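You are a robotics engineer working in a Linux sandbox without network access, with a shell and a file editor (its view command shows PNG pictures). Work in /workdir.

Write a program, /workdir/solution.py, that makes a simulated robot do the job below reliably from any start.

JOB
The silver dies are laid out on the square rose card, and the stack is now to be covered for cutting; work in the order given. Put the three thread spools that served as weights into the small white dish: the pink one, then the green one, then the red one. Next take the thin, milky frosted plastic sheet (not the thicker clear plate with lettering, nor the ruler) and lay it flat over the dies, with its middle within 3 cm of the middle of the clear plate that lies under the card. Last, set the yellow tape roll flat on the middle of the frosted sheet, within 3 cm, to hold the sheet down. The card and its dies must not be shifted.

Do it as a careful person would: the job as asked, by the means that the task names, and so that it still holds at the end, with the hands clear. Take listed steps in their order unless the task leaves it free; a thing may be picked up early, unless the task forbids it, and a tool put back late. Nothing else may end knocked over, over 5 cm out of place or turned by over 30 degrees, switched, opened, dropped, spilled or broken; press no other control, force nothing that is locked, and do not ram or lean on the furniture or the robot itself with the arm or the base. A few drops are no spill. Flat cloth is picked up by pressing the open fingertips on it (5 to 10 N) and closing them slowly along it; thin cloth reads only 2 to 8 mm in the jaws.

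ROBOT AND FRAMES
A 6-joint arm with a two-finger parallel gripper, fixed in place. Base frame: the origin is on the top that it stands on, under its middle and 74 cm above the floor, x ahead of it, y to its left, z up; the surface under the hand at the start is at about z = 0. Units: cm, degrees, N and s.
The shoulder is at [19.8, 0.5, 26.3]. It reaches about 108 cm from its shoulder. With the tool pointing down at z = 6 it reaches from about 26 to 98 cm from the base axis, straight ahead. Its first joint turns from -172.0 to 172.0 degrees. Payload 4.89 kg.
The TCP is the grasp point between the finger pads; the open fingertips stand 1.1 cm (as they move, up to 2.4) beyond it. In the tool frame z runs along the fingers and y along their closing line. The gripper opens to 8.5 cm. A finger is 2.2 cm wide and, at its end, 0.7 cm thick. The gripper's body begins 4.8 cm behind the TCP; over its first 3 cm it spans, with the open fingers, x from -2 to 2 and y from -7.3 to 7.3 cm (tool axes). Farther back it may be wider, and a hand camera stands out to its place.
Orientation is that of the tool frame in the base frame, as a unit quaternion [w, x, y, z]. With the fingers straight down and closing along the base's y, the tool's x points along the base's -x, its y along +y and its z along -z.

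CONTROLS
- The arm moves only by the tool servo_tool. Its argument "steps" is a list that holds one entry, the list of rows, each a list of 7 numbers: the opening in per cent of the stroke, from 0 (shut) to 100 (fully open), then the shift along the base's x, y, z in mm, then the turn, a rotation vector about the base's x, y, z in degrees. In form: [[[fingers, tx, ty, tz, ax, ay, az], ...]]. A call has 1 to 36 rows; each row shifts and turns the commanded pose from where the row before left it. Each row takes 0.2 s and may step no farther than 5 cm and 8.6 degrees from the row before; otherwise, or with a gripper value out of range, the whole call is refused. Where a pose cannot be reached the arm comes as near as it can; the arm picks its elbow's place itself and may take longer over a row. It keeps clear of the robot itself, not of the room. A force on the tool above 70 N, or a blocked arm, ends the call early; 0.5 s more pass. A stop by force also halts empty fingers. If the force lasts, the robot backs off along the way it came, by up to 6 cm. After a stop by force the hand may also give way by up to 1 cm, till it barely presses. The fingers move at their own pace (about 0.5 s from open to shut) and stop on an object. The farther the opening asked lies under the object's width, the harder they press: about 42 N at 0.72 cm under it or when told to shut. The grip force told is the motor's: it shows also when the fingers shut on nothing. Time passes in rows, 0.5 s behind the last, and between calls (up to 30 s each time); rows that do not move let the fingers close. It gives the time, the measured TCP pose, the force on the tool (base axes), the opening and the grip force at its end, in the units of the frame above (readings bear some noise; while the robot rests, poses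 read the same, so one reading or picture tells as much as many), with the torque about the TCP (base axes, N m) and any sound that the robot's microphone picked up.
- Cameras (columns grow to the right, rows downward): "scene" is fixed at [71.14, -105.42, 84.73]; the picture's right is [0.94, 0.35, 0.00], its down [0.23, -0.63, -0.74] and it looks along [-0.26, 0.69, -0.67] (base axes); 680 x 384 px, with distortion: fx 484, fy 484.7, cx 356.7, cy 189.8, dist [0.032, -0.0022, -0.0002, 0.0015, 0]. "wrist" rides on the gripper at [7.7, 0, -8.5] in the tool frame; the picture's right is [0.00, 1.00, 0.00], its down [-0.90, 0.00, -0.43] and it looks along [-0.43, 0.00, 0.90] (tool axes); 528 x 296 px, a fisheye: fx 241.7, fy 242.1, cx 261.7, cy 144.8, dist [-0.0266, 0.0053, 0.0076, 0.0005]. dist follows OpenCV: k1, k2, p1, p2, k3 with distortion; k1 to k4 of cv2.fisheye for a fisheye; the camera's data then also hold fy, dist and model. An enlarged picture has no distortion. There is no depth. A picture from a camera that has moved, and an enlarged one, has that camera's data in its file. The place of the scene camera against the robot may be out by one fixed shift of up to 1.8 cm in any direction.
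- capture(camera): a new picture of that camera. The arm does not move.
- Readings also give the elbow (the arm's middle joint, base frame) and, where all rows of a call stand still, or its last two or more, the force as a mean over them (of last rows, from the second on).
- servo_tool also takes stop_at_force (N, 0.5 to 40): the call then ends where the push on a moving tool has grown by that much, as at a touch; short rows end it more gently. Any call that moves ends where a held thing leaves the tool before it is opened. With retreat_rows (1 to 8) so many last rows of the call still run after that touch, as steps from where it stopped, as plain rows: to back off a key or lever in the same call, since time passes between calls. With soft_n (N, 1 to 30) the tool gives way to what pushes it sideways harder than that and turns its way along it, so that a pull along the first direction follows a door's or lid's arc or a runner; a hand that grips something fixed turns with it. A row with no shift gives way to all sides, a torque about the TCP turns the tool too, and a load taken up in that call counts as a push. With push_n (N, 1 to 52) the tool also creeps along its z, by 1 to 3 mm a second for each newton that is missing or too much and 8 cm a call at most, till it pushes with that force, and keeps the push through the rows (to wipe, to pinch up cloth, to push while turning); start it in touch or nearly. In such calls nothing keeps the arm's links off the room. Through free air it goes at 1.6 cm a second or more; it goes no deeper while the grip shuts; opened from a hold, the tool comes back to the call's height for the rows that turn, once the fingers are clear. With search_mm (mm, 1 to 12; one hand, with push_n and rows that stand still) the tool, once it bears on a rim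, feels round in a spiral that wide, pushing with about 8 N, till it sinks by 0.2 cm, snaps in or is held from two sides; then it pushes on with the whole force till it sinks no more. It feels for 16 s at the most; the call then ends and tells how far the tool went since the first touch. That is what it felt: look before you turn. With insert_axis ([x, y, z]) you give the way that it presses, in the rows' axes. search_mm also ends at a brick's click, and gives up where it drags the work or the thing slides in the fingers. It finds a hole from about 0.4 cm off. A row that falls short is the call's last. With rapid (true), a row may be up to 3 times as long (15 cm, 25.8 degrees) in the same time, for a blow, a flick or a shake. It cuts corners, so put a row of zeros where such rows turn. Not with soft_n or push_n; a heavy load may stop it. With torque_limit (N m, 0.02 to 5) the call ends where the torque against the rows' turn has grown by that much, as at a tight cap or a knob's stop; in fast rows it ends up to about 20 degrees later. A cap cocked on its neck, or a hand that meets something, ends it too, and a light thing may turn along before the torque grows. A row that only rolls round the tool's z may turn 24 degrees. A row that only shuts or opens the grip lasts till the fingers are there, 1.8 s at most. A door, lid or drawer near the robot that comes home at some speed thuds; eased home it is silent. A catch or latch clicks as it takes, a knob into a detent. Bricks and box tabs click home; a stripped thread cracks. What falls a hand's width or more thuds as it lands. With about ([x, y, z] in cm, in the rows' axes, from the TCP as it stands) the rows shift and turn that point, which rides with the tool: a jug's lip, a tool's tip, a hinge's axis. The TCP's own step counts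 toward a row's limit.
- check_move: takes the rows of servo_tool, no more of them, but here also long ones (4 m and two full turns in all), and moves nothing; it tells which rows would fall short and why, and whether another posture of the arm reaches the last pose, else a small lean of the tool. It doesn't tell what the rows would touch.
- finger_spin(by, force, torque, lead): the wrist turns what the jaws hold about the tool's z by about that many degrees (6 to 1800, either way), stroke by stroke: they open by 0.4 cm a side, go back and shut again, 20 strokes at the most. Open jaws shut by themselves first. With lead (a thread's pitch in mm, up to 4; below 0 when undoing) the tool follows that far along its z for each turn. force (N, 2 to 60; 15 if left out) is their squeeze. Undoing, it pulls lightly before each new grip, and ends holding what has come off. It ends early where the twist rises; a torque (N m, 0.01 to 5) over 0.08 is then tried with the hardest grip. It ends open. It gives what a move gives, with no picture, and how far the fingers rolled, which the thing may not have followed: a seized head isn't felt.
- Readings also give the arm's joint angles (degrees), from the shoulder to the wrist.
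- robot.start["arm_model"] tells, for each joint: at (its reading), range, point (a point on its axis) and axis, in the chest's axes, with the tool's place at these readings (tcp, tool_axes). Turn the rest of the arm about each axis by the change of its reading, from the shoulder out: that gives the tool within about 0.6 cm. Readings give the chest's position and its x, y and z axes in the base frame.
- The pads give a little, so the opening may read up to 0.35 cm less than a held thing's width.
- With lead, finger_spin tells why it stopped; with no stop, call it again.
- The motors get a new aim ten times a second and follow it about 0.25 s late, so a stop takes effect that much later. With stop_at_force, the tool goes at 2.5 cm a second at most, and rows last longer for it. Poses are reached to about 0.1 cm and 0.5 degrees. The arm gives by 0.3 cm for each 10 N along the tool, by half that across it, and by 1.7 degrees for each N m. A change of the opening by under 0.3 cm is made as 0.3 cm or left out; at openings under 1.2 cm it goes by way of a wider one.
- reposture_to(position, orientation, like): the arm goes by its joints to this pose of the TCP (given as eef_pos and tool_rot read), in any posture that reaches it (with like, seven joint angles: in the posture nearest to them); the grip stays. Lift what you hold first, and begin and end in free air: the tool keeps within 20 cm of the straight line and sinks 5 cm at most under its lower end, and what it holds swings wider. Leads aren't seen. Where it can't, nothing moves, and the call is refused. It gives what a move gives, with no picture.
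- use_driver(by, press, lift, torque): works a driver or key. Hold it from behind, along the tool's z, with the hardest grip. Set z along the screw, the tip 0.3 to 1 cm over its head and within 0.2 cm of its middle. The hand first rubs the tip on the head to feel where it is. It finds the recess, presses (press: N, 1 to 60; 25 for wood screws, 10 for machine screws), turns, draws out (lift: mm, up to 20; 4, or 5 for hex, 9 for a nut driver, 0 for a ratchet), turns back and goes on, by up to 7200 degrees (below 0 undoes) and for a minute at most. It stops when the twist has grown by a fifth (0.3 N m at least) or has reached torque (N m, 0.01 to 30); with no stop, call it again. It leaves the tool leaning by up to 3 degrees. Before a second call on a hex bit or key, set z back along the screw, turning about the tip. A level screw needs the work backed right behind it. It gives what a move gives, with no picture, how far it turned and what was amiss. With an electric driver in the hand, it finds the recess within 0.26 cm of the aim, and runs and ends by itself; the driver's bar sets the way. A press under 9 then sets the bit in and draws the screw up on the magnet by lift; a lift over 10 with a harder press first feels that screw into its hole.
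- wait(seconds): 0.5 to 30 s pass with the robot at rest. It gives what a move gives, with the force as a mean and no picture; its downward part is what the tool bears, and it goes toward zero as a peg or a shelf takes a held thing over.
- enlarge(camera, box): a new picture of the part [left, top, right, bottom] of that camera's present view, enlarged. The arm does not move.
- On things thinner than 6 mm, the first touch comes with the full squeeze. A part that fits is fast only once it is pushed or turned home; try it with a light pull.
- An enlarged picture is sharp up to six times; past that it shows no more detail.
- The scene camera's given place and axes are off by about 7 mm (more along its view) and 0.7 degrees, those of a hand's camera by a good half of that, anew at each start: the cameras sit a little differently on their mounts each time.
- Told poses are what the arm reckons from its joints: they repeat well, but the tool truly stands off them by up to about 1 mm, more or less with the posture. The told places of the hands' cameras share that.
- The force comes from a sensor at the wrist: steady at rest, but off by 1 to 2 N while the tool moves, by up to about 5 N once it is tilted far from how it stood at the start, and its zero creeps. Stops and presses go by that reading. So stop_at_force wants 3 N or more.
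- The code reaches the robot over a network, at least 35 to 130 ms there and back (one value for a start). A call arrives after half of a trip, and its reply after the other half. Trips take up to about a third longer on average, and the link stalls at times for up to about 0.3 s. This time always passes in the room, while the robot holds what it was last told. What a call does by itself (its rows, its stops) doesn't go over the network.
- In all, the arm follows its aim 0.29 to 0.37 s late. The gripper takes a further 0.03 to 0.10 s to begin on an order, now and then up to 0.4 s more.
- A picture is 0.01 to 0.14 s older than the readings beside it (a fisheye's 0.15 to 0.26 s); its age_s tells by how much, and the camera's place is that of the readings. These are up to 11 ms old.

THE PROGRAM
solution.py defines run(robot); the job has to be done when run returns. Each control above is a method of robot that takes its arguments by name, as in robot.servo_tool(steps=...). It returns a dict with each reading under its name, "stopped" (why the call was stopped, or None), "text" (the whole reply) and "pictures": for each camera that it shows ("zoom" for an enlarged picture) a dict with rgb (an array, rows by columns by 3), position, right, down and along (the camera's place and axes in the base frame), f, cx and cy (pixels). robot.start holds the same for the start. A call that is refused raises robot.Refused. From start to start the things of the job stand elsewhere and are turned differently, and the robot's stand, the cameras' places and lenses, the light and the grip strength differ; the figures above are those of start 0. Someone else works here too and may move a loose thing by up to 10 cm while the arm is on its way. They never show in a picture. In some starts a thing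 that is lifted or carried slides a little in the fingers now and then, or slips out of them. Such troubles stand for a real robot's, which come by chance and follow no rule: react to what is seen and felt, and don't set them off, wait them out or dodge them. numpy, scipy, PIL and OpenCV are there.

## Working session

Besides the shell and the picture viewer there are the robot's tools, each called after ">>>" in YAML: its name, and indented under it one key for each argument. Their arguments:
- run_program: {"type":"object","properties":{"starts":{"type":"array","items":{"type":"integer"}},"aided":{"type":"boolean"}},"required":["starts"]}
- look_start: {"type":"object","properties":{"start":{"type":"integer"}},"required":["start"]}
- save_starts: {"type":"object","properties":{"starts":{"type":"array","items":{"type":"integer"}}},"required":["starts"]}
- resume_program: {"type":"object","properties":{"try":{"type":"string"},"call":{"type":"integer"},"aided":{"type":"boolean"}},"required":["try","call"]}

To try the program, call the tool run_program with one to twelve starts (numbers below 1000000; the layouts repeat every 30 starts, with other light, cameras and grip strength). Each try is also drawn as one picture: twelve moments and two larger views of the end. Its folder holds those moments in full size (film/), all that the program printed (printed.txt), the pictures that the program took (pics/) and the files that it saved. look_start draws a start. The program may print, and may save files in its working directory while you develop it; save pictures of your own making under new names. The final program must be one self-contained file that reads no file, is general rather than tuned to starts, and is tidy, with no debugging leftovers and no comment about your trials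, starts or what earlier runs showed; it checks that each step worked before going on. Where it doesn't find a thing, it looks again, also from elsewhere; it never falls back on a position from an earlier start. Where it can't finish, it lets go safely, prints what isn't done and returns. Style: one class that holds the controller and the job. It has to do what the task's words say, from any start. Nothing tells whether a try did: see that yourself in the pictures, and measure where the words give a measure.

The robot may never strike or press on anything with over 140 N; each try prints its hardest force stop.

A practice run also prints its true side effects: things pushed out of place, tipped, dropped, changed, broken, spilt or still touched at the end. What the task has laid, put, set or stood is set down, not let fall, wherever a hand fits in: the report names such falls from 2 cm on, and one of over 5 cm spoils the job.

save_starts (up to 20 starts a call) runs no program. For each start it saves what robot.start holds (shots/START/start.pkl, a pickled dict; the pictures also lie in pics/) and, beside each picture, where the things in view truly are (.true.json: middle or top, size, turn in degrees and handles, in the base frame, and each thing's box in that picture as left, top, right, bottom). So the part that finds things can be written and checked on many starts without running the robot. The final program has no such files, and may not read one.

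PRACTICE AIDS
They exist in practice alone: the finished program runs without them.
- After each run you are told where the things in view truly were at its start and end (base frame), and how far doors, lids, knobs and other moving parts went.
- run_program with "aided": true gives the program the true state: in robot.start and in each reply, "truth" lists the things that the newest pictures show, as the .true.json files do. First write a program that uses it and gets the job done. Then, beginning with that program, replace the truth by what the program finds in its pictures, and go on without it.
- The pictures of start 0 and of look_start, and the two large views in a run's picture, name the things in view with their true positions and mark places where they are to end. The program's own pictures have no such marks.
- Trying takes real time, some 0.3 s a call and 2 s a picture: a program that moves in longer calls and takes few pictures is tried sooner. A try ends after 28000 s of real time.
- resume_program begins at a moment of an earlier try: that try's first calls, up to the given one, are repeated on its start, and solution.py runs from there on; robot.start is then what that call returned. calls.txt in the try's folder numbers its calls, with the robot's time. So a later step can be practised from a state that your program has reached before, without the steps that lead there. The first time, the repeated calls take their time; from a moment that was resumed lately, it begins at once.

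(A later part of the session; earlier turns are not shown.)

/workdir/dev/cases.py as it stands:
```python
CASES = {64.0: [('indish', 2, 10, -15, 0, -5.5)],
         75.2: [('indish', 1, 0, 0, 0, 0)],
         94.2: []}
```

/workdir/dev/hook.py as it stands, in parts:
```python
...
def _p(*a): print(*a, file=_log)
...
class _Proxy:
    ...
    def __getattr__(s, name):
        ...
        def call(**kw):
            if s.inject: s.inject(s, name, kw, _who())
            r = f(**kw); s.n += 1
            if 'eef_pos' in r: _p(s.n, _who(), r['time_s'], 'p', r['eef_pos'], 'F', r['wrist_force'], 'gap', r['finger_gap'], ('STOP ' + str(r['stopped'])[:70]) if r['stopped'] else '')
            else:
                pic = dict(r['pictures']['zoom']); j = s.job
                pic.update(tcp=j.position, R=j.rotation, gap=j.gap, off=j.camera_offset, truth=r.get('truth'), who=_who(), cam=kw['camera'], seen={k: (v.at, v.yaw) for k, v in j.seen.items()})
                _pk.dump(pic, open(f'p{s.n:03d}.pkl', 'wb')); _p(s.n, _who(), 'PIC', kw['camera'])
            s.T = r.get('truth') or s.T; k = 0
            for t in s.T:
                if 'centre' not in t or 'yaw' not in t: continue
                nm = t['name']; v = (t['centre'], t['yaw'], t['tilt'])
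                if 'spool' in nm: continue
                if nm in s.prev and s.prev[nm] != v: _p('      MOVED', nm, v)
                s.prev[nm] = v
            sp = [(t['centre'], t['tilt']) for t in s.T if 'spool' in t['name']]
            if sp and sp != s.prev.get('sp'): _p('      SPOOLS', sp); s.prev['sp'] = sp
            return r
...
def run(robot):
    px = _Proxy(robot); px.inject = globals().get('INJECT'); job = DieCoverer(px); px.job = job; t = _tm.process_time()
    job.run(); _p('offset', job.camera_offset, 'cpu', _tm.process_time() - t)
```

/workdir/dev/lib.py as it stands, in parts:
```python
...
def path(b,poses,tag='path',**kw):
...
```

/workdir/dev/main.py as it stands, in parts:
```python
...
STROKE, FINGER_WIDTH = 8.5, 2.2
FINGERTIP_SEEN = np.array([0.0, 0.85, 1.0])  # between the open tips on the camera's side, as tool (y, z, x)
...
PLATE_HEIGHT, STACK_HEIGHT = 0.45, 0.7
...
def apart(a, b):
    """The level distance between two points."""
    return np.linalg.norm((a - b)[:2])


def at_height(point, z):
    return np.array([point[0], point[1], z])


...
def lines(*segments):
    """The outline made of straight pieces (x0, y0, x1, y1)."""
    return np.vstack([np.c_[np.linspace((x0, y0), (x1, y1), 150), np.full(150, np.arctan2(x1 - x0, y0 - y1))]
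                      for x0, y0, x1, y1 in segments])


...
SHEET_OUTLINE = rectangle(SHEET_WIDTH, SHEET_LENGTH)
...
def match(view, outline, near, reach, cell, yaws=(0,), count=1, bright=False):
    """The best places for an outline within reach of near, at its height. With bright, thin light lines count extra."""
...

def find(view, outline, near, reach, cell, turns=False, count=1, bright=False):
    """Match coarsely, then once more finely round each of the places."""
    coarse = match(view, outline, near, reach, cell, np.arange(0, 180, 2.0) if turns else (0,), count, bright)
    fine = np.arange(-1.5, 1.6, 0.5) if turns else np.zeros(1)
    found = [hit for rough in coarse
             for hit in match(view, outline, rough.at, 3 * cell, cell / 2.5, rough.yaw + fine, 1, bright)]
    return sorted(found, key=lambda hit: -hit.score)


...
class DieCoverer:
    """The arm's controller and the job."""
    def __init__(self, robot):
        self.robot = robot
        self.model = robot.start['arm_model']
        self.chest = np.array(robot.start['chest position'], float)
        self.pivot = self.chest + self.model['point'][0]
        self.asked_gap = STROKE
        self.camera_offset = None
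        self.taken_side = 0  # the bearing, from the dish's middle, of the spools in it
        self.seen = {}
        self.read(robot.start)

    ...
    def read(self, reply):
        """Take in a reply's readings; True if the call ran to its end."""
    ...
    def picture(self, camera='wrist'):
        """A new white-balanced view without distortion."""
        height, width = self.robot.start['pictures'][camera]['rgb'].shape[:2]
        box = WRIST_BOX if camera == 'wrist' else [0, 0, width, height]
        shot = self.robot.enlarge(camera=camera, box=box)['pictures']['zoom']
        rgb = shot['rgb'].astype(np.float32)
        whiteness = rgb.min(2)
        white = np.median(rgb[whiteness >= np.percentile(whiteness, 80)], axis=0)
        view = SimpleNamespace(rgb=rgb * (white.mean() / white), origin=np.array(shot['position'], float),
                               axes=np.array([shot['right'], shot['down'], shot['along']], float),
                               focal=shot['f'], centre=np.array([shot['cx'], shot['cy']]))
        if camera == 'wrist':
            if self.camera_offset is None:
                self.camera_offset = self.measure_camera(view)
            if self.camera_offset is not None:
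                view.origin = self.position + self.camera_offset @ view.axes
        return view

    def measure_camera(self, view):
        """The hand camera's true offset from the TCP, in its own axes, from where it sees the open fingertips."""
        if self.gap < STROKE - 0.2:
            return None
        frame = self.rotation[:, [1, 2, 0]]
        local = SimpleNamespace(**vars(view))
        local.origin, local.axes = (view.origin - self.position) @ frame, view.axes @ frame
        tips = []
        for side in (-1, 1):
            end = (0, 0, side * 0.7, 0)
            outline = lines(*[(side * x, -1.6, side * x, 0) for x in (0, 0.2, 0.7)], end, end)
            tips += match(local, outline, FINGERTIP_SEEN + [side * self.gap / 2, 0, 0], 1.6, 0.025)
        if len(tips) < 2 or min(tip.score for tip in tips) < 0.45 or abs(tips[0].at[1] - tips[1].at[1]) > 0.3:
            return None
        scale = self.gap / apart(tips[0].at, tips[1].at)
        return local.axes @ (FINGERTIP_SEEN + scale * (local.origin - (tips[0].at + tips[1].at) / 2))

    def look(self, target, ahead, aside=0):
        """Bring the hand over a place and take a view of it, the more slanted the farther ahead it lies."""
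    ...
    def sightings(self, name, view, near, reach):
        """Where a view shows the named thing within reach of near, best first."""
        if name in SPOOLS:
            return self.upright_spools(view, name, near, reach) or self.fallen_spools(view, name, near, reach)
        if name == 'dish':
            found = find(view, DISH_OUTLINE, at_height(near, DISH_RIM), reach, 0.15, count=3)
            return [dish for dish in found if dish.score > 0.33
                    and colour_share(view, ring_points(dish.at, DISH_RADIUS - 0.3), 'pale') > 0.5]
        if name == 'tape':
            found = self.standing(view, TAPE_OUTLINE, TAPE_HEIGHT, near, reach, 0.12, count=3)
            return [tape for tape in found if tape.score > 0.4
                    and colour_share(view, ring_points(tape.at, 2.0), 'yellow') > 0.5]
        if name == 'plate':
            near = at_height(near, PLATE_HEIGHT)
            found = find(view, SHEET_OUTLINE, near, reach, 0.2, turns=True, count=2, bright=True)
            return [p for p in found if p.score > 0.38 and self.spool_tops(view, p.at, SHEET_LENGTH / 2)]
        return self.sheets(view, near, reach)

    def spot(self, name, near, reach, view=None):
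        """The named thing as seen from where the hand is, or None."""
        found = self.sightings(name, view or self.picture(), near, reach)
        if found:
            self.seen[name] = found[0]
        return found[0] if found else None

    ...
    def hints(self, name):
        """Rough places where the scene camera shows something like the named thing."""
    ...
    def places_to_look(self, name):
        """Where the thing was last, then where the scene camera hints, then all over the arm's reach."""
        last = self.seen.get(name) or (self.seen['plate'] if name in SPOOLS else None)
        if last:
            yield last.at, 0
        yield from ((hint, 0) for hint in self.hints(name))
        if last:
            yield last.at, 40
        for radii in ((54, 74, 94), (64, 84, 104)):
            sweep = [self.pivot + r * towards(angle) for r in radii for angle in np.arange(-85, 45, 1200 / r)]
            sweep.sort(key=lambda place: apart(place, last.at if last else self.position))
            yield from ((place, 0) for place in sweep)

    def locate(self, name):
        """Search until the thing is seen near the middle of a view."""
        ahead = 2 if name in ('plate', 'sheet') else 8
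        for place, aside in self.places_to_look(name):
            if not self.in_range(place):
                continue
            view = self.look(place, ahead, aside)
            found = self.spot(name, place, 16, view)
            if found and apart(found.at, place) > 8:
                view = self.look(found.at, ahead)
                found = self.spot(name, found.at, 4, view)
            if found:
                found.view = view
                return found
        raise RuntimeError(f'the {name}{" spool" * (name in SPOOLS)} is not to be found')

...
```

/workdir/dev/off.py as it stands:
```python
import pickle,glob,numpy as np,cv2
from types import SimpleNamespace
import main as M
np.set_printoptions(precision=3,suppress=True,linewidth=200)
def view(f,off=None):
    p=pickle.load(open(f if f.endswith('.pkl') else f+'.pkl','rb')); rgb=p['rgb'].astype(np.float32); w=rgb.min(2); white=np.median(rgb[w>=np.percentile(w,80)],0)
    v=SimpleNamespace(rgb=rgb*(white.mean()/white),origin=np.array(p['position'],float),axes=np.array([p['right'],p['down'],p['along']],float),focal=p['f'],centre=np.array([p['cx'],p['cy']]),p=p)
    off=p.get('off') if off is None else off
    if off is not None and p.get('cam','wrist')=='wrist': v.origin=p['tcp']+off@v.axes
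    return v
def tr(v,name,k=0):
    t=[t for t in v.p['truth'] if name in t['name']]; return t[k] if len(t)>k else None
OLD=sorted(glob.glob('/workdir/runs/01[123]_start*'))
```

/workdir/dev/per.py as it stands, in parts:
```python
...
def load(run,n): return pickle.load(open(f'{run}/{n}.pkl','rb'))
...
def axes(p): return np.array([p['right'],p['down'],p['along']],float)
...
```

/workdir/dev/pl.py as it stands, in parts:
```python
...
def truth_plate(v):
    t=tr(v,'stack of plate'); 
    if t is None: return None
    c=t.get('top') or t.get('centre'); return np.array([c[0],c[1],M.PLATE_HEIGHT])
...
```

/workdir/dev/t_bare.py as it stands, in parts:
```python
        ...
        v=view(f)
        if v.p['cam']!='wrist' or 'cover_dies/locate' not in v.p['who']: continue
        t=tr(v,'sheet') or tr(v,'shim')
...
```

View /workdir/pics/a.png

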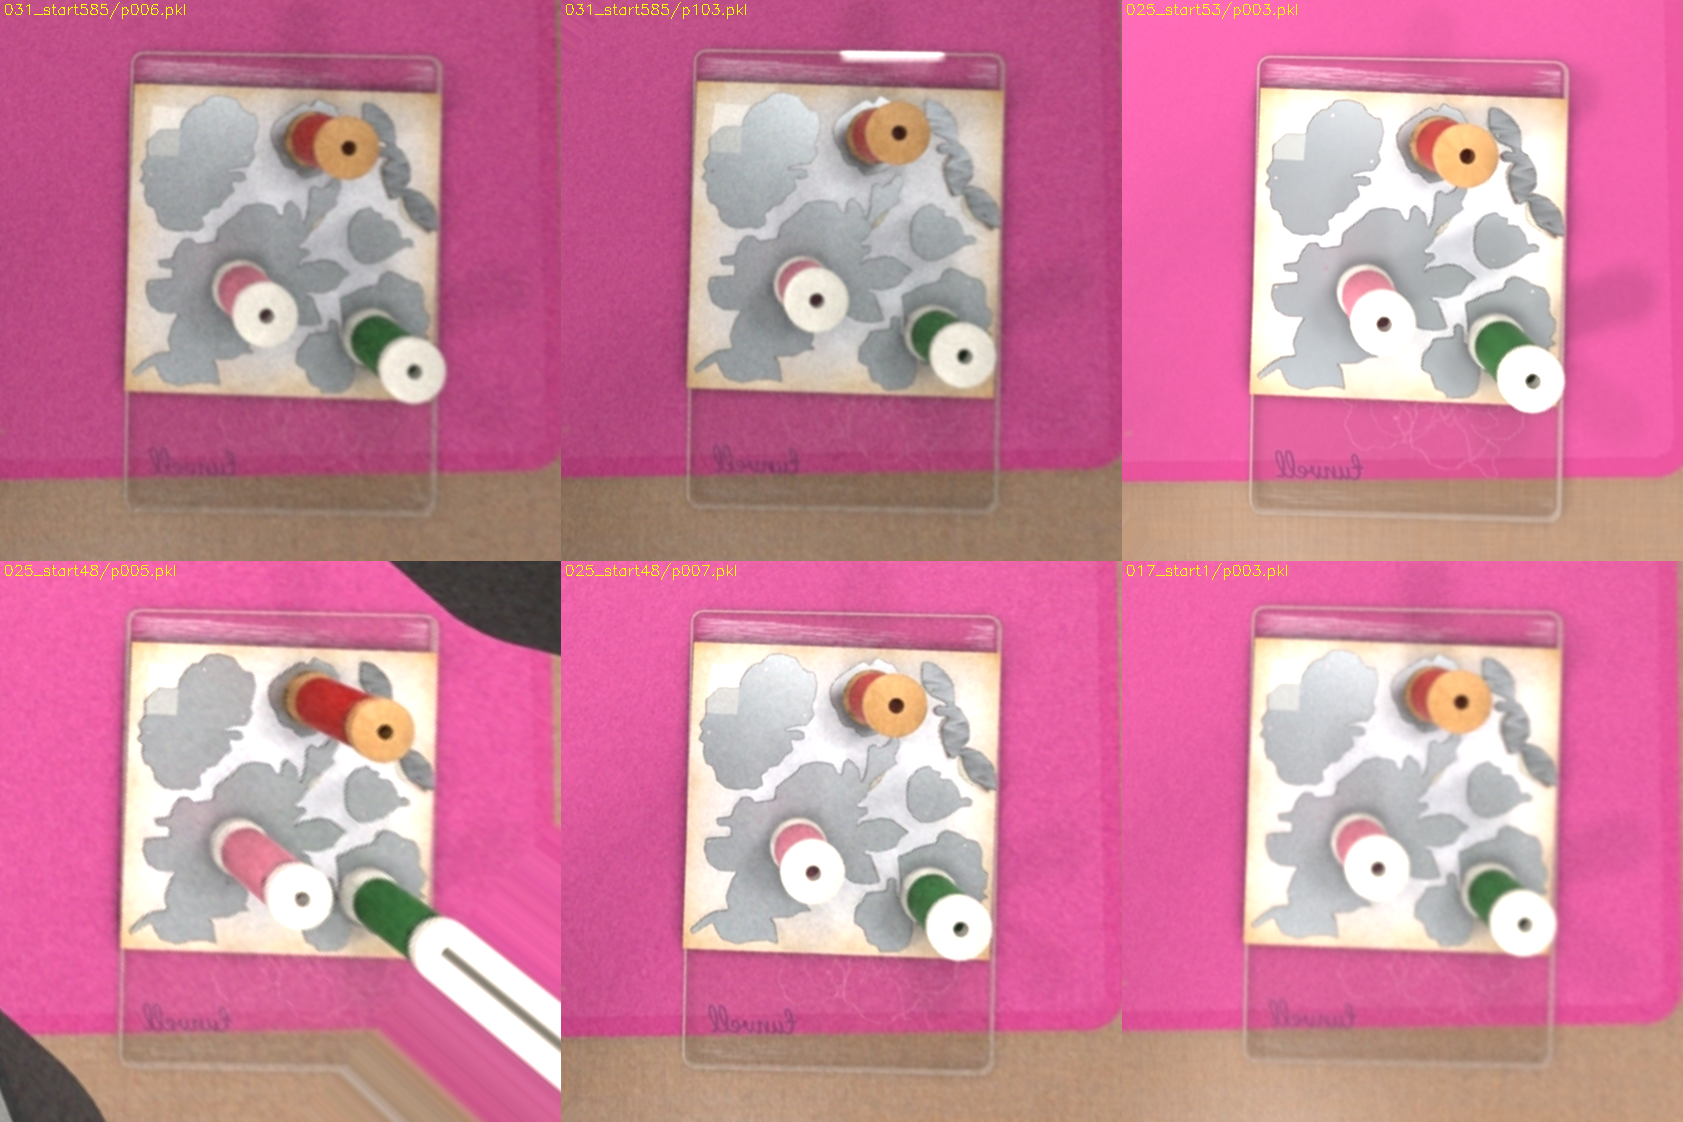

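```bash
cd /workdir/dev && cat > cal.py <<'EOF'
from off import *
import os
def tips(v):
    p=v.p; R=p['R']; pos=p['tcp']; gap=p['gap']; o=np.array(p['position'],float)
    frame=R[:,[1,2,0]]
    local=SimpleNamespace(**vars(v)); local.origin,local.axes=(o-pos)@frame,v.axes@frame
    T=[]
    for side in(-1,1):
        end=(0,0,side*0.7,0)
        outline=M.lines(*[(side*x,-1.6,side*x,0) for x in(0,0.2,0.7)],end,end)
        T+=M.match(local,outline,M.FINGERTIP_SEEN+[side*gap/2,0,0],1.6,0.025)
    scale=gap/M.apart(T[0].at,T[1].at)
    return T,local.axes@(M.FINGERTIP_SEEN+scale*(local.origin-(T[0].at+T[1].at)/2)),local
if __name__=='__main__':
    for f in sorted(glob.glob('/workdir/runs/031_start585/p*.pkl'))[1:54]:
        v=view(f)
        if v.p['cam']!='wrist' or v.p['gap']<8.3: continue
        T,o,_=tips(v); print(f[-8:],v.p['off'],[(t.at[:2],round(float(t.score),2)) for t in T],o)
EOF
python3 cal.py | awk 'NR<14||NR>44'
```

```text
p004.pkl None [(array([-4.637,  1.384]), 0.6), (array([3.534, 1.363]), 0.43)] [  0.538  -3.118 -11.83 ]
p006.pkl None [(array([-4.54 ,  1.253]), 0.58), (array([3.543, 1.293]), 0.43)] [  0.532  -3.12  -11.847]
p008.pkl None [(array([-4.6  ,  1.357]), 0.66), (array([3.564, 1.389]), 0.66)] [  0.528  -3.113 -11.822]
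p010.pkl [  0.528  -3.113 -11.822] [(array([-4.568,  1.358]), 0.62), (array([3.602, 1.403]), 0.46)] [  0.529  -3.115 -11.825]
p012.pkl [  0.528  -3.113 -11.822] [(array([-4.592,  1.329]), 0.55), (array([3.522, 1.35 ]), 0.67)] [  0.536  -3.117 -11.838]
p014.pkl [  0.528  -3.113 -11.822] [(array([-4.507,  1.294]), 0.57), (array([3.604, 1.348]), 0.52)] [  0.534  -3.121 -11.844]
p016.pkl [  0.528  -3.113 -11.822] [(array([-4.549,  1.345]), 0.64), (array([3.595, 1.373]), 0.56)] [  0.53   -3.115 -11.844]
p018.pkl [  0.528  -3.113 -11.822] [(array([-4.608,  1.335]), 0.51), (array([3.54 , 1.395]), 0.69)] [  0.528  -3.12  -11.83 ]
p020.pkl [  0.528  -3.113 -11.822] [(array([-4.599,  1.361]), 0.68), (array([3.562, 1.372]), 0.6)] [  0.536  -3.115 -11.826]
p022.pkl [  0.528  -3.113 -11.822] [(array([-4.501,  1.27 ]), 0.62), (array([3.597, 1.323]), 0.49)] [  0.53   -3.122 -11.827]
p024.pkl [  0.528  -3.113 -11.822] [(array([-4.53 ,  1.346]), 0.64), (array([3.631, 1.369]), 0.66)] [  0.526  -3.113 -11.824]
p026.pkl [  0.528  -3.113 -11.822] [(array([-4.548,  1.296]), 0.64), (array([3.57 , 1.324]), 0.57)] [  0.533  -3.12  -11.836]
p029.pkl [  0.528  -3.113 -11.822] [(array([-4.682,  1.421]), 0.65), (array([3.495, 1.405]), 0.69)] [  0.535  -3.116 -11.823]
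p099.pkl [  0.528  -3.113 -11.822] [(array([-4.695,  1.488]), 0.59), (array([3.521, 1.535]), 0.7)] [  0.521  -3.116 -11.81 ]
p101.pkl [  0.528  -3.113 -11.822] [(array([-4.581,  1.347]), 0.63), (array([3.588, 1.391]), 0.6)] [  0.532  -3.118 -11.825]
p103.pkl [  0.528  -3.113 -11.822] [(array([-4.545,  1.325]), 0.61), (array([3.576, 1.358]), 0.65)] [  0.522  -3.117 -11.838]
p106.pkl [  0.528  -3.113 -11.822] [(array([-4.623,  1.313]), 0.54), (array([3.503, 1.296]), 0.49)] [  0.53   -3.125 -11.807]
p108.pkl [  0.528  -3.113 -11.822] [(array([-4.599,  1.291]), 0.62), (array([3.533, 1.363]), 0.42)] [  0.527  -3.117 -11.839]
```

```bash
cd /workdir/dev && cat > cal2.py <<'EOF'
from cal import *
from multiprocessing import Pool
def run(d):
    R=[]
    for f in sorted(glob.glob(d+'/p*.pkl')):
        v=view(f)
        if v.p.get('cam')!='wrist' or v.p['gap']<8.3: continue
        try: T,o,_=tips(v)
        except Exception as e: continue
        R.append((f[14:],min(t.score for t in T),abs(T[0].at[1]-T[1].at[1]),o))
    if len(R)<4: return []
    med=np.median([r[3] for r in R],0)
    return [(r[0],r[1],r[2],np.linalg.norm(r[3]-med),k) for k,r in enumerate(R)]
D={}
for d in sorted(glob.glob('/workdir/runs/0[123]*_start*')):
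    if os.path.exists(d+'/log.txt') and int(d.split('/')[-1][:3])>=17: D[int(d.split('start')[1])]=d
with Pool(2) as P: A=[r for x in P.map(run,list(D.values())) for r in x]
pickle.dump(A,open('cal.pk','wb'))
s=np.array([a[1] for a in A]); dy=np.array([a[2] for a in A]); e=np.array([a[3] for a in A])
print(len(D),len(A))
for lo,hi in((0,.2),(.2,.25),(.25,.3),(.3,.35),(.35,.4),(.4,.45),(.45,.5),(.5,.6),(.6,1)):
    m=(s>=lo)&(s<hi); k=m&(dy<=0.3)
    print(lo,hi,m.sum(),'pass dy',k.sum(),'err max',e[k].max() if k.any() else None,'n>0.15',(e[k]>0.15).sum())
print(sorted([(round(float(a[1]),2),a[0]) for a in A if a[4]==0])[:12])
print([(a[0],round(float(a[1]),2),round(float(a[2]),2),round(float(a[3]),2)) for a in A if a[3]>0.12])
EOF
time python3 cal2.py
```

```text
36 688
0 0.2 0 pass dy 0 err max None n>0.15 0
0.2 0.25 0 pass dy 0 err max None n>0.15 0
0.25 0.3 0 pass dy 0 err max None n>0.15 0
0.3 0.35 0 pass dy 0 err max None n>0.15 0
0.35 0.4 1 pass dy 1 err max 0.005600785507892371 n>0.15 0
0.4 0.45 25 pass dy 24 err max 0.0618205702581782 n>0.15 0
0.45 0.5 49 pass dy 48 err max 0.829737188009952 n>0.15 1
0.5 0.6 188 pass dy 188 err max 0.06074107185995395 n>0.15 0
0.6 1 425 pass dy 425 err max 0.07966385315354027 n>0.15 0
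[(0.43, '031_start585/p004.pkl'), (0.45, '025_start48/p003.pkl'), (0.46, '028_start58/p003.pkl'), (0.48, '025_start46/p003.pkl'), (0.5, '018_start37/p003.pkl'), (0.5, '022_start39/p003.pkl'), (0.52, '025_start49/p003.pkl'), (0.52, '025_start53/p003.pkl'), (0.53, '027_start30/p003.pkl'), (0.55, '018_start32/p003.pkl'), (0.55, '018_start33/p003.pkl'), (0.55, '022_start43/p003.pkl')]
[('017_start12/p006.pkl', 0.48, 0.58, 0.19), ('025_start51/p109.pkl', 0.44, 0.81, 1.31), ('031_start585/p031.pkl', 0.5, 0.04, 0.83)]
real	0m30.486s
user	0m52.814s
sys	0m1.747s
```

```bash
cd /workdir/dev && cat > pl3.py <<'EOF'
from off import *
C=pickle.load(open('plviews.pk','rb'))
from multiprocessing import Pool
def one(a):
    f,T,o=a; v=view(f,o); r=[]
    for dy in (0,-1.9,5.9):
        P=T+[0,dy,0]
        c=M.match(v,M.SHEET_OUTLINE,P,0.7,0.2,[-2,0],1,True); fi=M.match(v,M.SHEET_OUTLINE,P,0.7,0.08,np.arange(-3,1.1,.5),1,True)
        r.append((c[0].score,fi[0].score))
    r=np.array(r); h=v.origin-v.axes[2]*v.origin[2]/v.axes[2,2]
    return f[14:],r[0],r[1:].max(0),M.apart(h,T)
with Pool(2) as P:
    R=P.map(one,C)
for r in sorted(R,key=lambda r:r[1][0]-r[2][0])[:22]: print(r[0],'true',r[1],'false',r[2],'%.1f'%r[3])
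print(max(r[2][1] for r in R))
EOF
python3 pl3.py
```

```text
031_start585/p091.pkl true [0.303 0.386] false [0.332 0.336] 14.3
028_start36/p008.pkl true [0.491 0.572] false [0.484 0.425] 1.5
018_start32/p003.pkl true [0.47  0.608] false [0.459 0.424] 1.7
027_start30/p005.pkl true [0.456 0.546] false [0.442 0.407] 6.7
028_start75/p009.pkl true [0.481 0.603] false [0.464 0.421] 1.4
017_start1/p003.pkl true [0.505 0.564] false [0.485 0.429] 4.6
027_start30/p003.pkl true [0.418 0.509] false [0.396 0.385] 6.4
028_start36/p003.pkl true [0.479 0.548] false [0.456 0.414] 3.4
031_start585/p006.pkl true [0.471 0.541] false [0.446 0.39 ] 2.0
024_start40/p003.pkl true [0.507 0.571] false [0.478 0.431] 3.4
025_start56/p003.pkl true [0.442 0.516] false [0.412 0.393] 5.6
031_start585/p108.pkl true [0.479 0.53 ] false [0.448 0.39 ] 1.7
031_start585/p097.pkl true [0.364 0.43 ] false [0.331 0.308] 15.8
017_start12/p003.pkl true [0.496 0.565] false [0.464 0.411] 1.4
031_start585/p004.pkl true [0.47  0.503] false [0.435 0.382] 4.7
018_start34/p003.pkl true [0.503 0.678] false [0.464 0.467] 4.0
025_start48/p005.pkl true [0.412 0.515] false [0.372 0.389] 15.3
017_start8/p003.pkl true [0.506 0.621] false [0.464 0.435] 5.7
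028_start75/p004.pkl true [0.48  0.604] false [0.436 0.41 ] 3.6
025_start45/p003.pkl true [0.545 0.673] false [0.501 0.474] 3.3
025_start48/p007.pkl true [0.501 0.642] false [0.456 0.425] 6.0
025_start49/p003.pkl true [0.477 0.572] false [0.426 0.414] 4.2
0.51111776
```

```bash
cd /workdir/dev && cat > sh3.py <<'EOF'
from off import *
import os
from multiprocessing import Pool
def collect():
    out=[]; seen=set()
    for d in sorted(glob.glob('/workdir/runs/0[123]*_start*'),reverse=True):
        s=int(d.split('start')[1])
        if s in seen or not os.path.exists(d+'/log.txt') or int(d.split('/')[-1][:3])<17: continue
        for f in sorted(glob.glob(d+'/p*.pkl')):
            v=view(f); p=v.p
            if p.get('cam')!='wrist' or 'cover_dies/locate' not in p['who'] or not p.get('truth'): continue
            t=tr(v,'frosted'); pl=tr(v,'stack of plate')
            if t is None or pl is None: continue
            S=np.array([*t['centre'][:2],0.75]); P=np.array([*(pl.get('top') or pl['centre'])[:2],0.45])
            h=v.origin-v.axes[2]*v.origin[2]/v.axes[2,2]
            if M.apart(S,P)<8 and M.apart(h,S)<12: out.append((f,S,t['yaw'],P)); seen.add(s)
    return out
def one(a):
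    f,S,yaw,P=a; v=view(f)
    now=M.find(v,M.SHEET_OUTLINE,S,12,0.2,turns=True,count=1,bright=True)[0]
    c=M.match(v,M.SHEET_OUTLINE,S,9,0.2,np.arange(0,180,2.),1,True)[0]
    wide=M.match(v,M.SHEET_OUTLINE,c.at,7,0.08,c.yaw+np.arange(-1.5,1.6,.5),1,True)[0]
    fal=[M.match(v,M.SHEET_OUTLINE,P+[0,dy,0.3],0.9,0.2,[-4,-2,0],1,True)[0].score for dy in(-2.2,5.9)]
    falf=[M.match(v,M.SHEET_OUTLINE,P+[0,dy,0.3],0.9,0.08,np.arange(-4,1.1,.5),1,True)[0].score for dy in(-2.2,5.9)]
    return f[14:],'S-P %.1f yaw %d'%(M.apart(S,P),yaw),'now err %.2f sc %.2f'%(M.apart(now.at,S),now.score),'wide err %.2f sc %.2f'%(M.apart(wide.at,S),wide.score),'coarse %.2f false %.2f finefalse %.2f'%(c.score,max(fal),max(falf)),c.score-max(fal)
if __name__=='__main__':
    C=collect(); pickle.dump(C,open('shviews.pk','wb')); print(len(C))
    with Pool(2) as P: R=P.map(one,C)
    for r in sorted(R,key=lambda r:r[-1])[:12]: print(*r[:-1])
    print('worst err'); 
    for r in sorted(R,key=lambda r:-float(r[2].split()[2]))[:8]: print(*r[:-1])
    print('low score'); 
    for r in sorted(R,key=lambda r:float(r[2].split()[4]))[:6]: print(*r[:-1])
EOF
time python3 sh3.py
```

```text
60
018_start44/p098.pkl S-P 1.1 yaw -5 now err 0.31 sc 0.91 wide err 0.31 sc 0.91 coarse 0.85 false 0.74 finefalse 0.55
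028_start35/p097.pkl S-P 1.5 yaw -5 now err 0.39 sc 0.92 wide err 0.43 sc 0.93 coarse 0.83 false 0.69 finefalse 0.65
025_start47/p094.pkl S-P 1.2 yaw -4 now err 0.18 sc 0.90 wide err 0.17 sc 0.90 coarse 0.85 false 0.66 finefalse 0.52
025_start47/p116.pkl S-P 1.2 yaw -4 now err 0.07 sc 0.89 wide err 0.07 sc 0.89 coarse 0.83 false 0.63 finefalse 0.50
028_start75/p095.pkl S-P 1.3 yaw -5 now err 0.07 sc 0.86 wide err 0.07 sc 0.86 coarse 0.77 false 0.56 finefalse 0.40
028_start75/p117.pkl S-P 1.3 yaw -5 now err 0.10 sc 0.87 wide err 0.11 sc 0.87 coarse 0.76 false 0.55 finefalse 0.43
028_start58/p143.pkl S-P 1.1 yaw -5 now err 0.26 sc 0.86 wide err 0.26 sc 0.86 coarse 0.83 false 0.62 finefalse 0.47
028_start35/p129.pkl S-P 1.5 yaw -5 now err 0.35 sc 0.91 wide err 0.35 sc 0.91 coarse 0.80 false 0.59 finefalse 0.56
025_start51/p158.pkl S-P 1.2 yaw -5 now err 0.02 sc 0.85 wide err 0.02 sc 0.86 coarse 0.81 false 0.59 finefalse 0.43
025_start51/p180.pkl S-P 1.2 yaw -5 now err 0.07 sc 0.84 wide err 0.07 sc 0.85 coarse 0.80 false 0.56 finefalse 0.41
028_start58/p165.pkl S-P 1.1 yaw -5 now err 0.27 sc 0.85 wide err 0.28 sc 0.85 coarse 0.82 false 0.58 finefalse 0.43
025_start54/p114.pkl S-P 1.2 yaw -7 now err 0.19 sc 0.88 wide err 0.19 sc 0.89 coarse 0.83 false 0.59 finefalse 0.43
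worst err
025_start53/p116.pkl S-P 0.4 yaw -2 now err 0.44 sc 0.97 wide err 0.44 sc 0.97 coarse 0.93 false 0.61 finefalse 0.61
026_start81/p095.pkl S-P 0.4 yaw -1 now err 0.42 sc 0.95 wide err 0.42 sc 0.95 coarse 0.83 false 0.57 finefalse 0.60
028_start35/p097.pkl S-P 1.5 yaw -5 now err 0.39 sc 0.92 wide err 0.43 sc 0.93 coarse 0.83 false 0.69 finefalse 0.65
028_start35/p129.pkl S-P 1.5 yaw -5 now err 0.35 sc 0.91 wide err 0.35 sc 0.91 coarse 0.80 false 0.59 finefalse 0.56
025_start53/p094.pkl S-P 0.4 yaw -2 now err 0.35 sc 0.94 wide err 0.35 sc 0.94 coarse 0.92 false 0.62 finefalse 0.62
026_start85/p118.pkl S-P 1.5 yaw -4 now err 0.33 sc 0.90 wide err 0.33 sc 0.91 coarse 0.83 false 0.56 finefalse 0.46
026_start81/p117.pkl S-P 0.4 yaw -1 now err 0.32 sc 0.93 wide err 0.32 sc 0.93 coarse 0.82 false 0.55 finefalse 0.59
018_start44/p098.pkl S-P 1.1 yaw -5 now err 0.31 sc 0.91 wide err 0.31 sc 0.91 coarse 0.85 false 0.74 finefalse 0.55
low score
018_start37/p098.pkl S-P 1.0 yaw -5 now err 0.13 sc 0.83 wide err 0.13 sc 0.84 coarse 0.82 false 0.49 finefalse 0.40
025_start51/p180.pkl S-P 1.2 yaw -5 now err 0.07 sc 0.84 wide err 0.07 sc 0.85 coarse 0.80 false 0.56 finefalse 0.41
028_start58/p165.pkl S-P 1.1 yaw -5 now err 0.27 sc 0.85 wide err 0.28 sc 0.85 coarse 0.82 false 0.58 finefalse 0.43
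025_start51/p158.pkl S-P 1.2 yaw -5 now err 0.02 sc 0.85 wide err 0.02 sc 0.86 coarse 0.81 false 0.59 finefalse 0.43
031_start585/p218.pkl S-P 0.6 yaw -4 now err 0.23 sc 0.86 wide err 0.23 sc 0.86 coarse 0.85 false 0.51 finefalse 0.46
028_start75/p095.pkl S-P 1.3 yaw -5 now err 0.07 sc 0.86 wide err 0.07 sc 0.86 coarse 0.77 false 0.56 finefalse 0.40
real	1m42.714s
user	2m52.990s
sys	0m1.134s
```

```bash
cd /workdir/dev && cat > edit4.py <<'EOF'
s = open('main.py').read()
def rep(a, b):
    global s
    assert s.count(a) == 1, (s.count(a), a)
    s = s.replace(a, b)
rep('''def find(view, outline, near, reach, cell, turns=False, count=1, bright=False):
    """Match coarsely, then once more finely round each of the places."""
''', '''def find(view, outline, near, reach, cell, turns=False, count=1, bright=False, slack=0):
    """Match coarsely, then once more finely within a few cells, plus slack, of each of the places."""
''')
rep('''             for hit in match(view, outline, rough.at, 3 * cell, cell / 2.5, rough.yaw + fine, 1, bright)]
''', '''             for hit in match(view, outline, rough.at, 3 * cell + slack, cell / 2.5, rough.yaw + fine, 1, bright)]
''')
rep('''        self.camera_offset = None
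''', '''        self.camera_offsets = []
''')
rep('''            if self.camera_offset is None:
                self.camera_offset = self.measure_camera(view)
            if self.camera_offset is not None:
                view.origin = self.position + self.camera_offset @ view.axes
''', '''            if self.gap > STROKE - 0.2:
                self.measure_camera(view)
            if self.camera_offsets:
                view.origin = self.position + np.median(self.camera_offsets, axis=0) @ view.axes
''')
rep('''        """The hand camera's true offset from the TCP, in its own axes, from where it sees the open fingertips."""
        if self.gap < STROKE - 0.2:
            return None
''', '''        """Note the hand camera's true offset from the TCP, in its own axes, from where it sees the open fingertips."""
''')
rep('''        if len(tips) < 2 or min(tip.score for tip in tips) < 0.45 or abs(tips[0].at[1] - tips[1].at[1]) > 0.3:
            return None
        scale = self.gap / apart(tips[0].at, tips[1].at)
        return local.axes @ (FINGERTIP_SEEN + scale * (local.origin - (tips[0].at + tips[1].at) / 2))
''', '''        if len(tips) == 2 and min(tip.score for tip in tips) > 0.33 and abs(tips[0].at[1] - tips[1].at[1]) < 0.3:
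            scale, middle = self.gap / apart(tips[0].at, tips[1].at), (tips[0].at + tips[1].at) / 2
            self.camera_offsets.append(local.axes @ (FINGERTIP_SEEN + scale * (local.origin - middle)))
''')
rep('''            near = at_height(near, PLATE_HEIGHT)
            found = find(view, SHEET_OUTLINE, near, reach, 0.2, turns=True, count=2, bright=True)
''', '''            # The card's edges mimic the plate's ends; only the fine match tells them apart.
            near = at_height(near, PLATE_HEIGHT)
            found = find(view, SHEET_OUTLINE, near, reach, 0.2, turns=True, count=2, bright=True, slack=7)
''')
rep('''        """Where the thing was last, then where the scene camera hints, then all over the arm's reach."""
''', '''        """Where the thing was last, where the scene camera hints, the likeliest place from aside, then everywhere."""
''')
rep('''        yield from ((hint, 0) for hint in self.hints(name))
        if last:
            yield last.at, 40
''', '''        hints = self.hints(name)
        yield from ((hint, 0) for hint in hints)
        yield from ((place, aside) for place in ([last.at] if last else hints[:1]) for aside in (40, -40))
''')
rep('''            view = self.look(place, ahead, aside)
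            found = self.spot(name, place, 16, view)
''', '''            view = self.look(place, ahead, aside)
            if not self.camera_offsets:  # an unmeasured camera misjudges sizes
                continue
            found = self.spot(name, place, 16, view)
''')
open('main.py', 'w').write(s)
h = open('hook.py').read()
h = h.replace("off=j.camera_offset,", "off=np.median(j.camera_offsets, axis=0) if j.camera_offsets else None,").replace("_p('offset', job.camera_offset,", "_p('offset', np.median(job.camera_offsets, axis=0), np.ptp(job.camera_offsets, axis=0), len(job.camera_offsets),")
open('hook.py', 'w').write(h)
EOF
python3 edit4.py && awk 'length>120{print NR": "length": "$0}' main.py; grep -n "camera_offset" main.py hook.py inj.py cases.py | cut -c1-160
cat > pl4.py <<'EOF'
from off import *
import time
C=pickle.load(open('plviews.pk','rb'))
from multiprocessing import Pool
def one(a):
    f,T,o=a; v=view(f,o); j=M.DieCoverer.__new__(M.DieCoverer); j.seen={}
    h=v.origin-v.axes[2]*v.origin[2]/v.axes[2,2]; t=time.process_time()
    got=j.sightings('plate',v,h,16)
    return f[14:],(round(float(M.apart(got[0].at,T)),2),round(float(got[0].score),2),float(got[0].yaw)) if got else (99,0,0),round(float(M.apart(h,T)),1),round(time.process_time()-t,1)
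with Pool(2) as P: R=P.map(one,C)
for r in sorted(R,key=lambda r:-r[1][0])[:8]: print(r)
for r in sorted(R,key=lambda r:r[1][1])[:5]: print(r)
EOF
time python3 pl4.py
```

```text
main.py:249:        self.camera_offsets = []
main.py:356:            if self.camera_offsets:
main.py:357:                view.origin = self.position + np.median(self.camera_offsets, axis=0) @ view.axes
main.py:372:            self.camera_offsets.append(local.axes @ (FINGERTIP_SEEN + scale * (local.origin - middle)))
main.py:509:            if not self.camera_offsets:  # an unmeasured camera misjudges sizes
hook.py:20:                pic.update(tcp=j.position, R=j.rotation, gap=j.gap, off=np.median(j.camera_offsets, axis=0) if j.camera_offsets else None, truth=r.ge
hook.py:42:    job.run(); _p('offset', np.median(job.camera_offsets, axis=0), np.ptp(job.camera_offsets, axis=0), len(job.camera_offsets), 'cpu', _tm.process_ti
('025_start53/p003.pkl', (0.47, 0.79, 179.0), 4.9, 1.5)
('028_start35/p008.pkl', (0.45, 0.75, 179.0), 1.5, 1.6)
('018_start44/p005.pkl', (0.36, 0.76, 179.0), 7.3, 1.7)
('018_start41/p003.pkl', (0.36, 0.68, 178.5), 8.3, 1.5)
('026_start85/p003.pkl', (0.35, 0.66, 179.5), 8.0, 1.5)
('026_start81/p003.pkl', (0.32, 0.62, 179.0), 3.8, 1.5)
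('025_start56/p003.pkl', (0.32, 0.52, 178.5), 5.6, 1.5)
('018_start41/p005.pkl', (0.32, 0.77, 178.5), 7.6, 1.6)
('031_start585/p091.pkl', (0.19, 0.39, -1.0), 14.3, 1.6)
('031_start585/p097.pkl', (0.19, 0.43, -1.0), 15.8, 1.5)
('027_start30/p003.pkl', (0.09, 0.51, 178.0), 6.4, 1.4)
('025_start48/p005.pkl', (0.1, 0.51, 178.5), 15.3, 1.8)
('031_start585/p004.pkl', (0.15, 0.52, 178.5), 4.7, 1.6)
real	0m51.184s
user	1m31.313s
sys	0m1.166s
```

```bash
cd /workdir/dev && cp main.py ../solution.py && python3 -c "import sys; sys.path.insert(0,'/workdir'); import solution; print('ok')"; rm -rf /workdir/__pycache__
```

```text
ok
```

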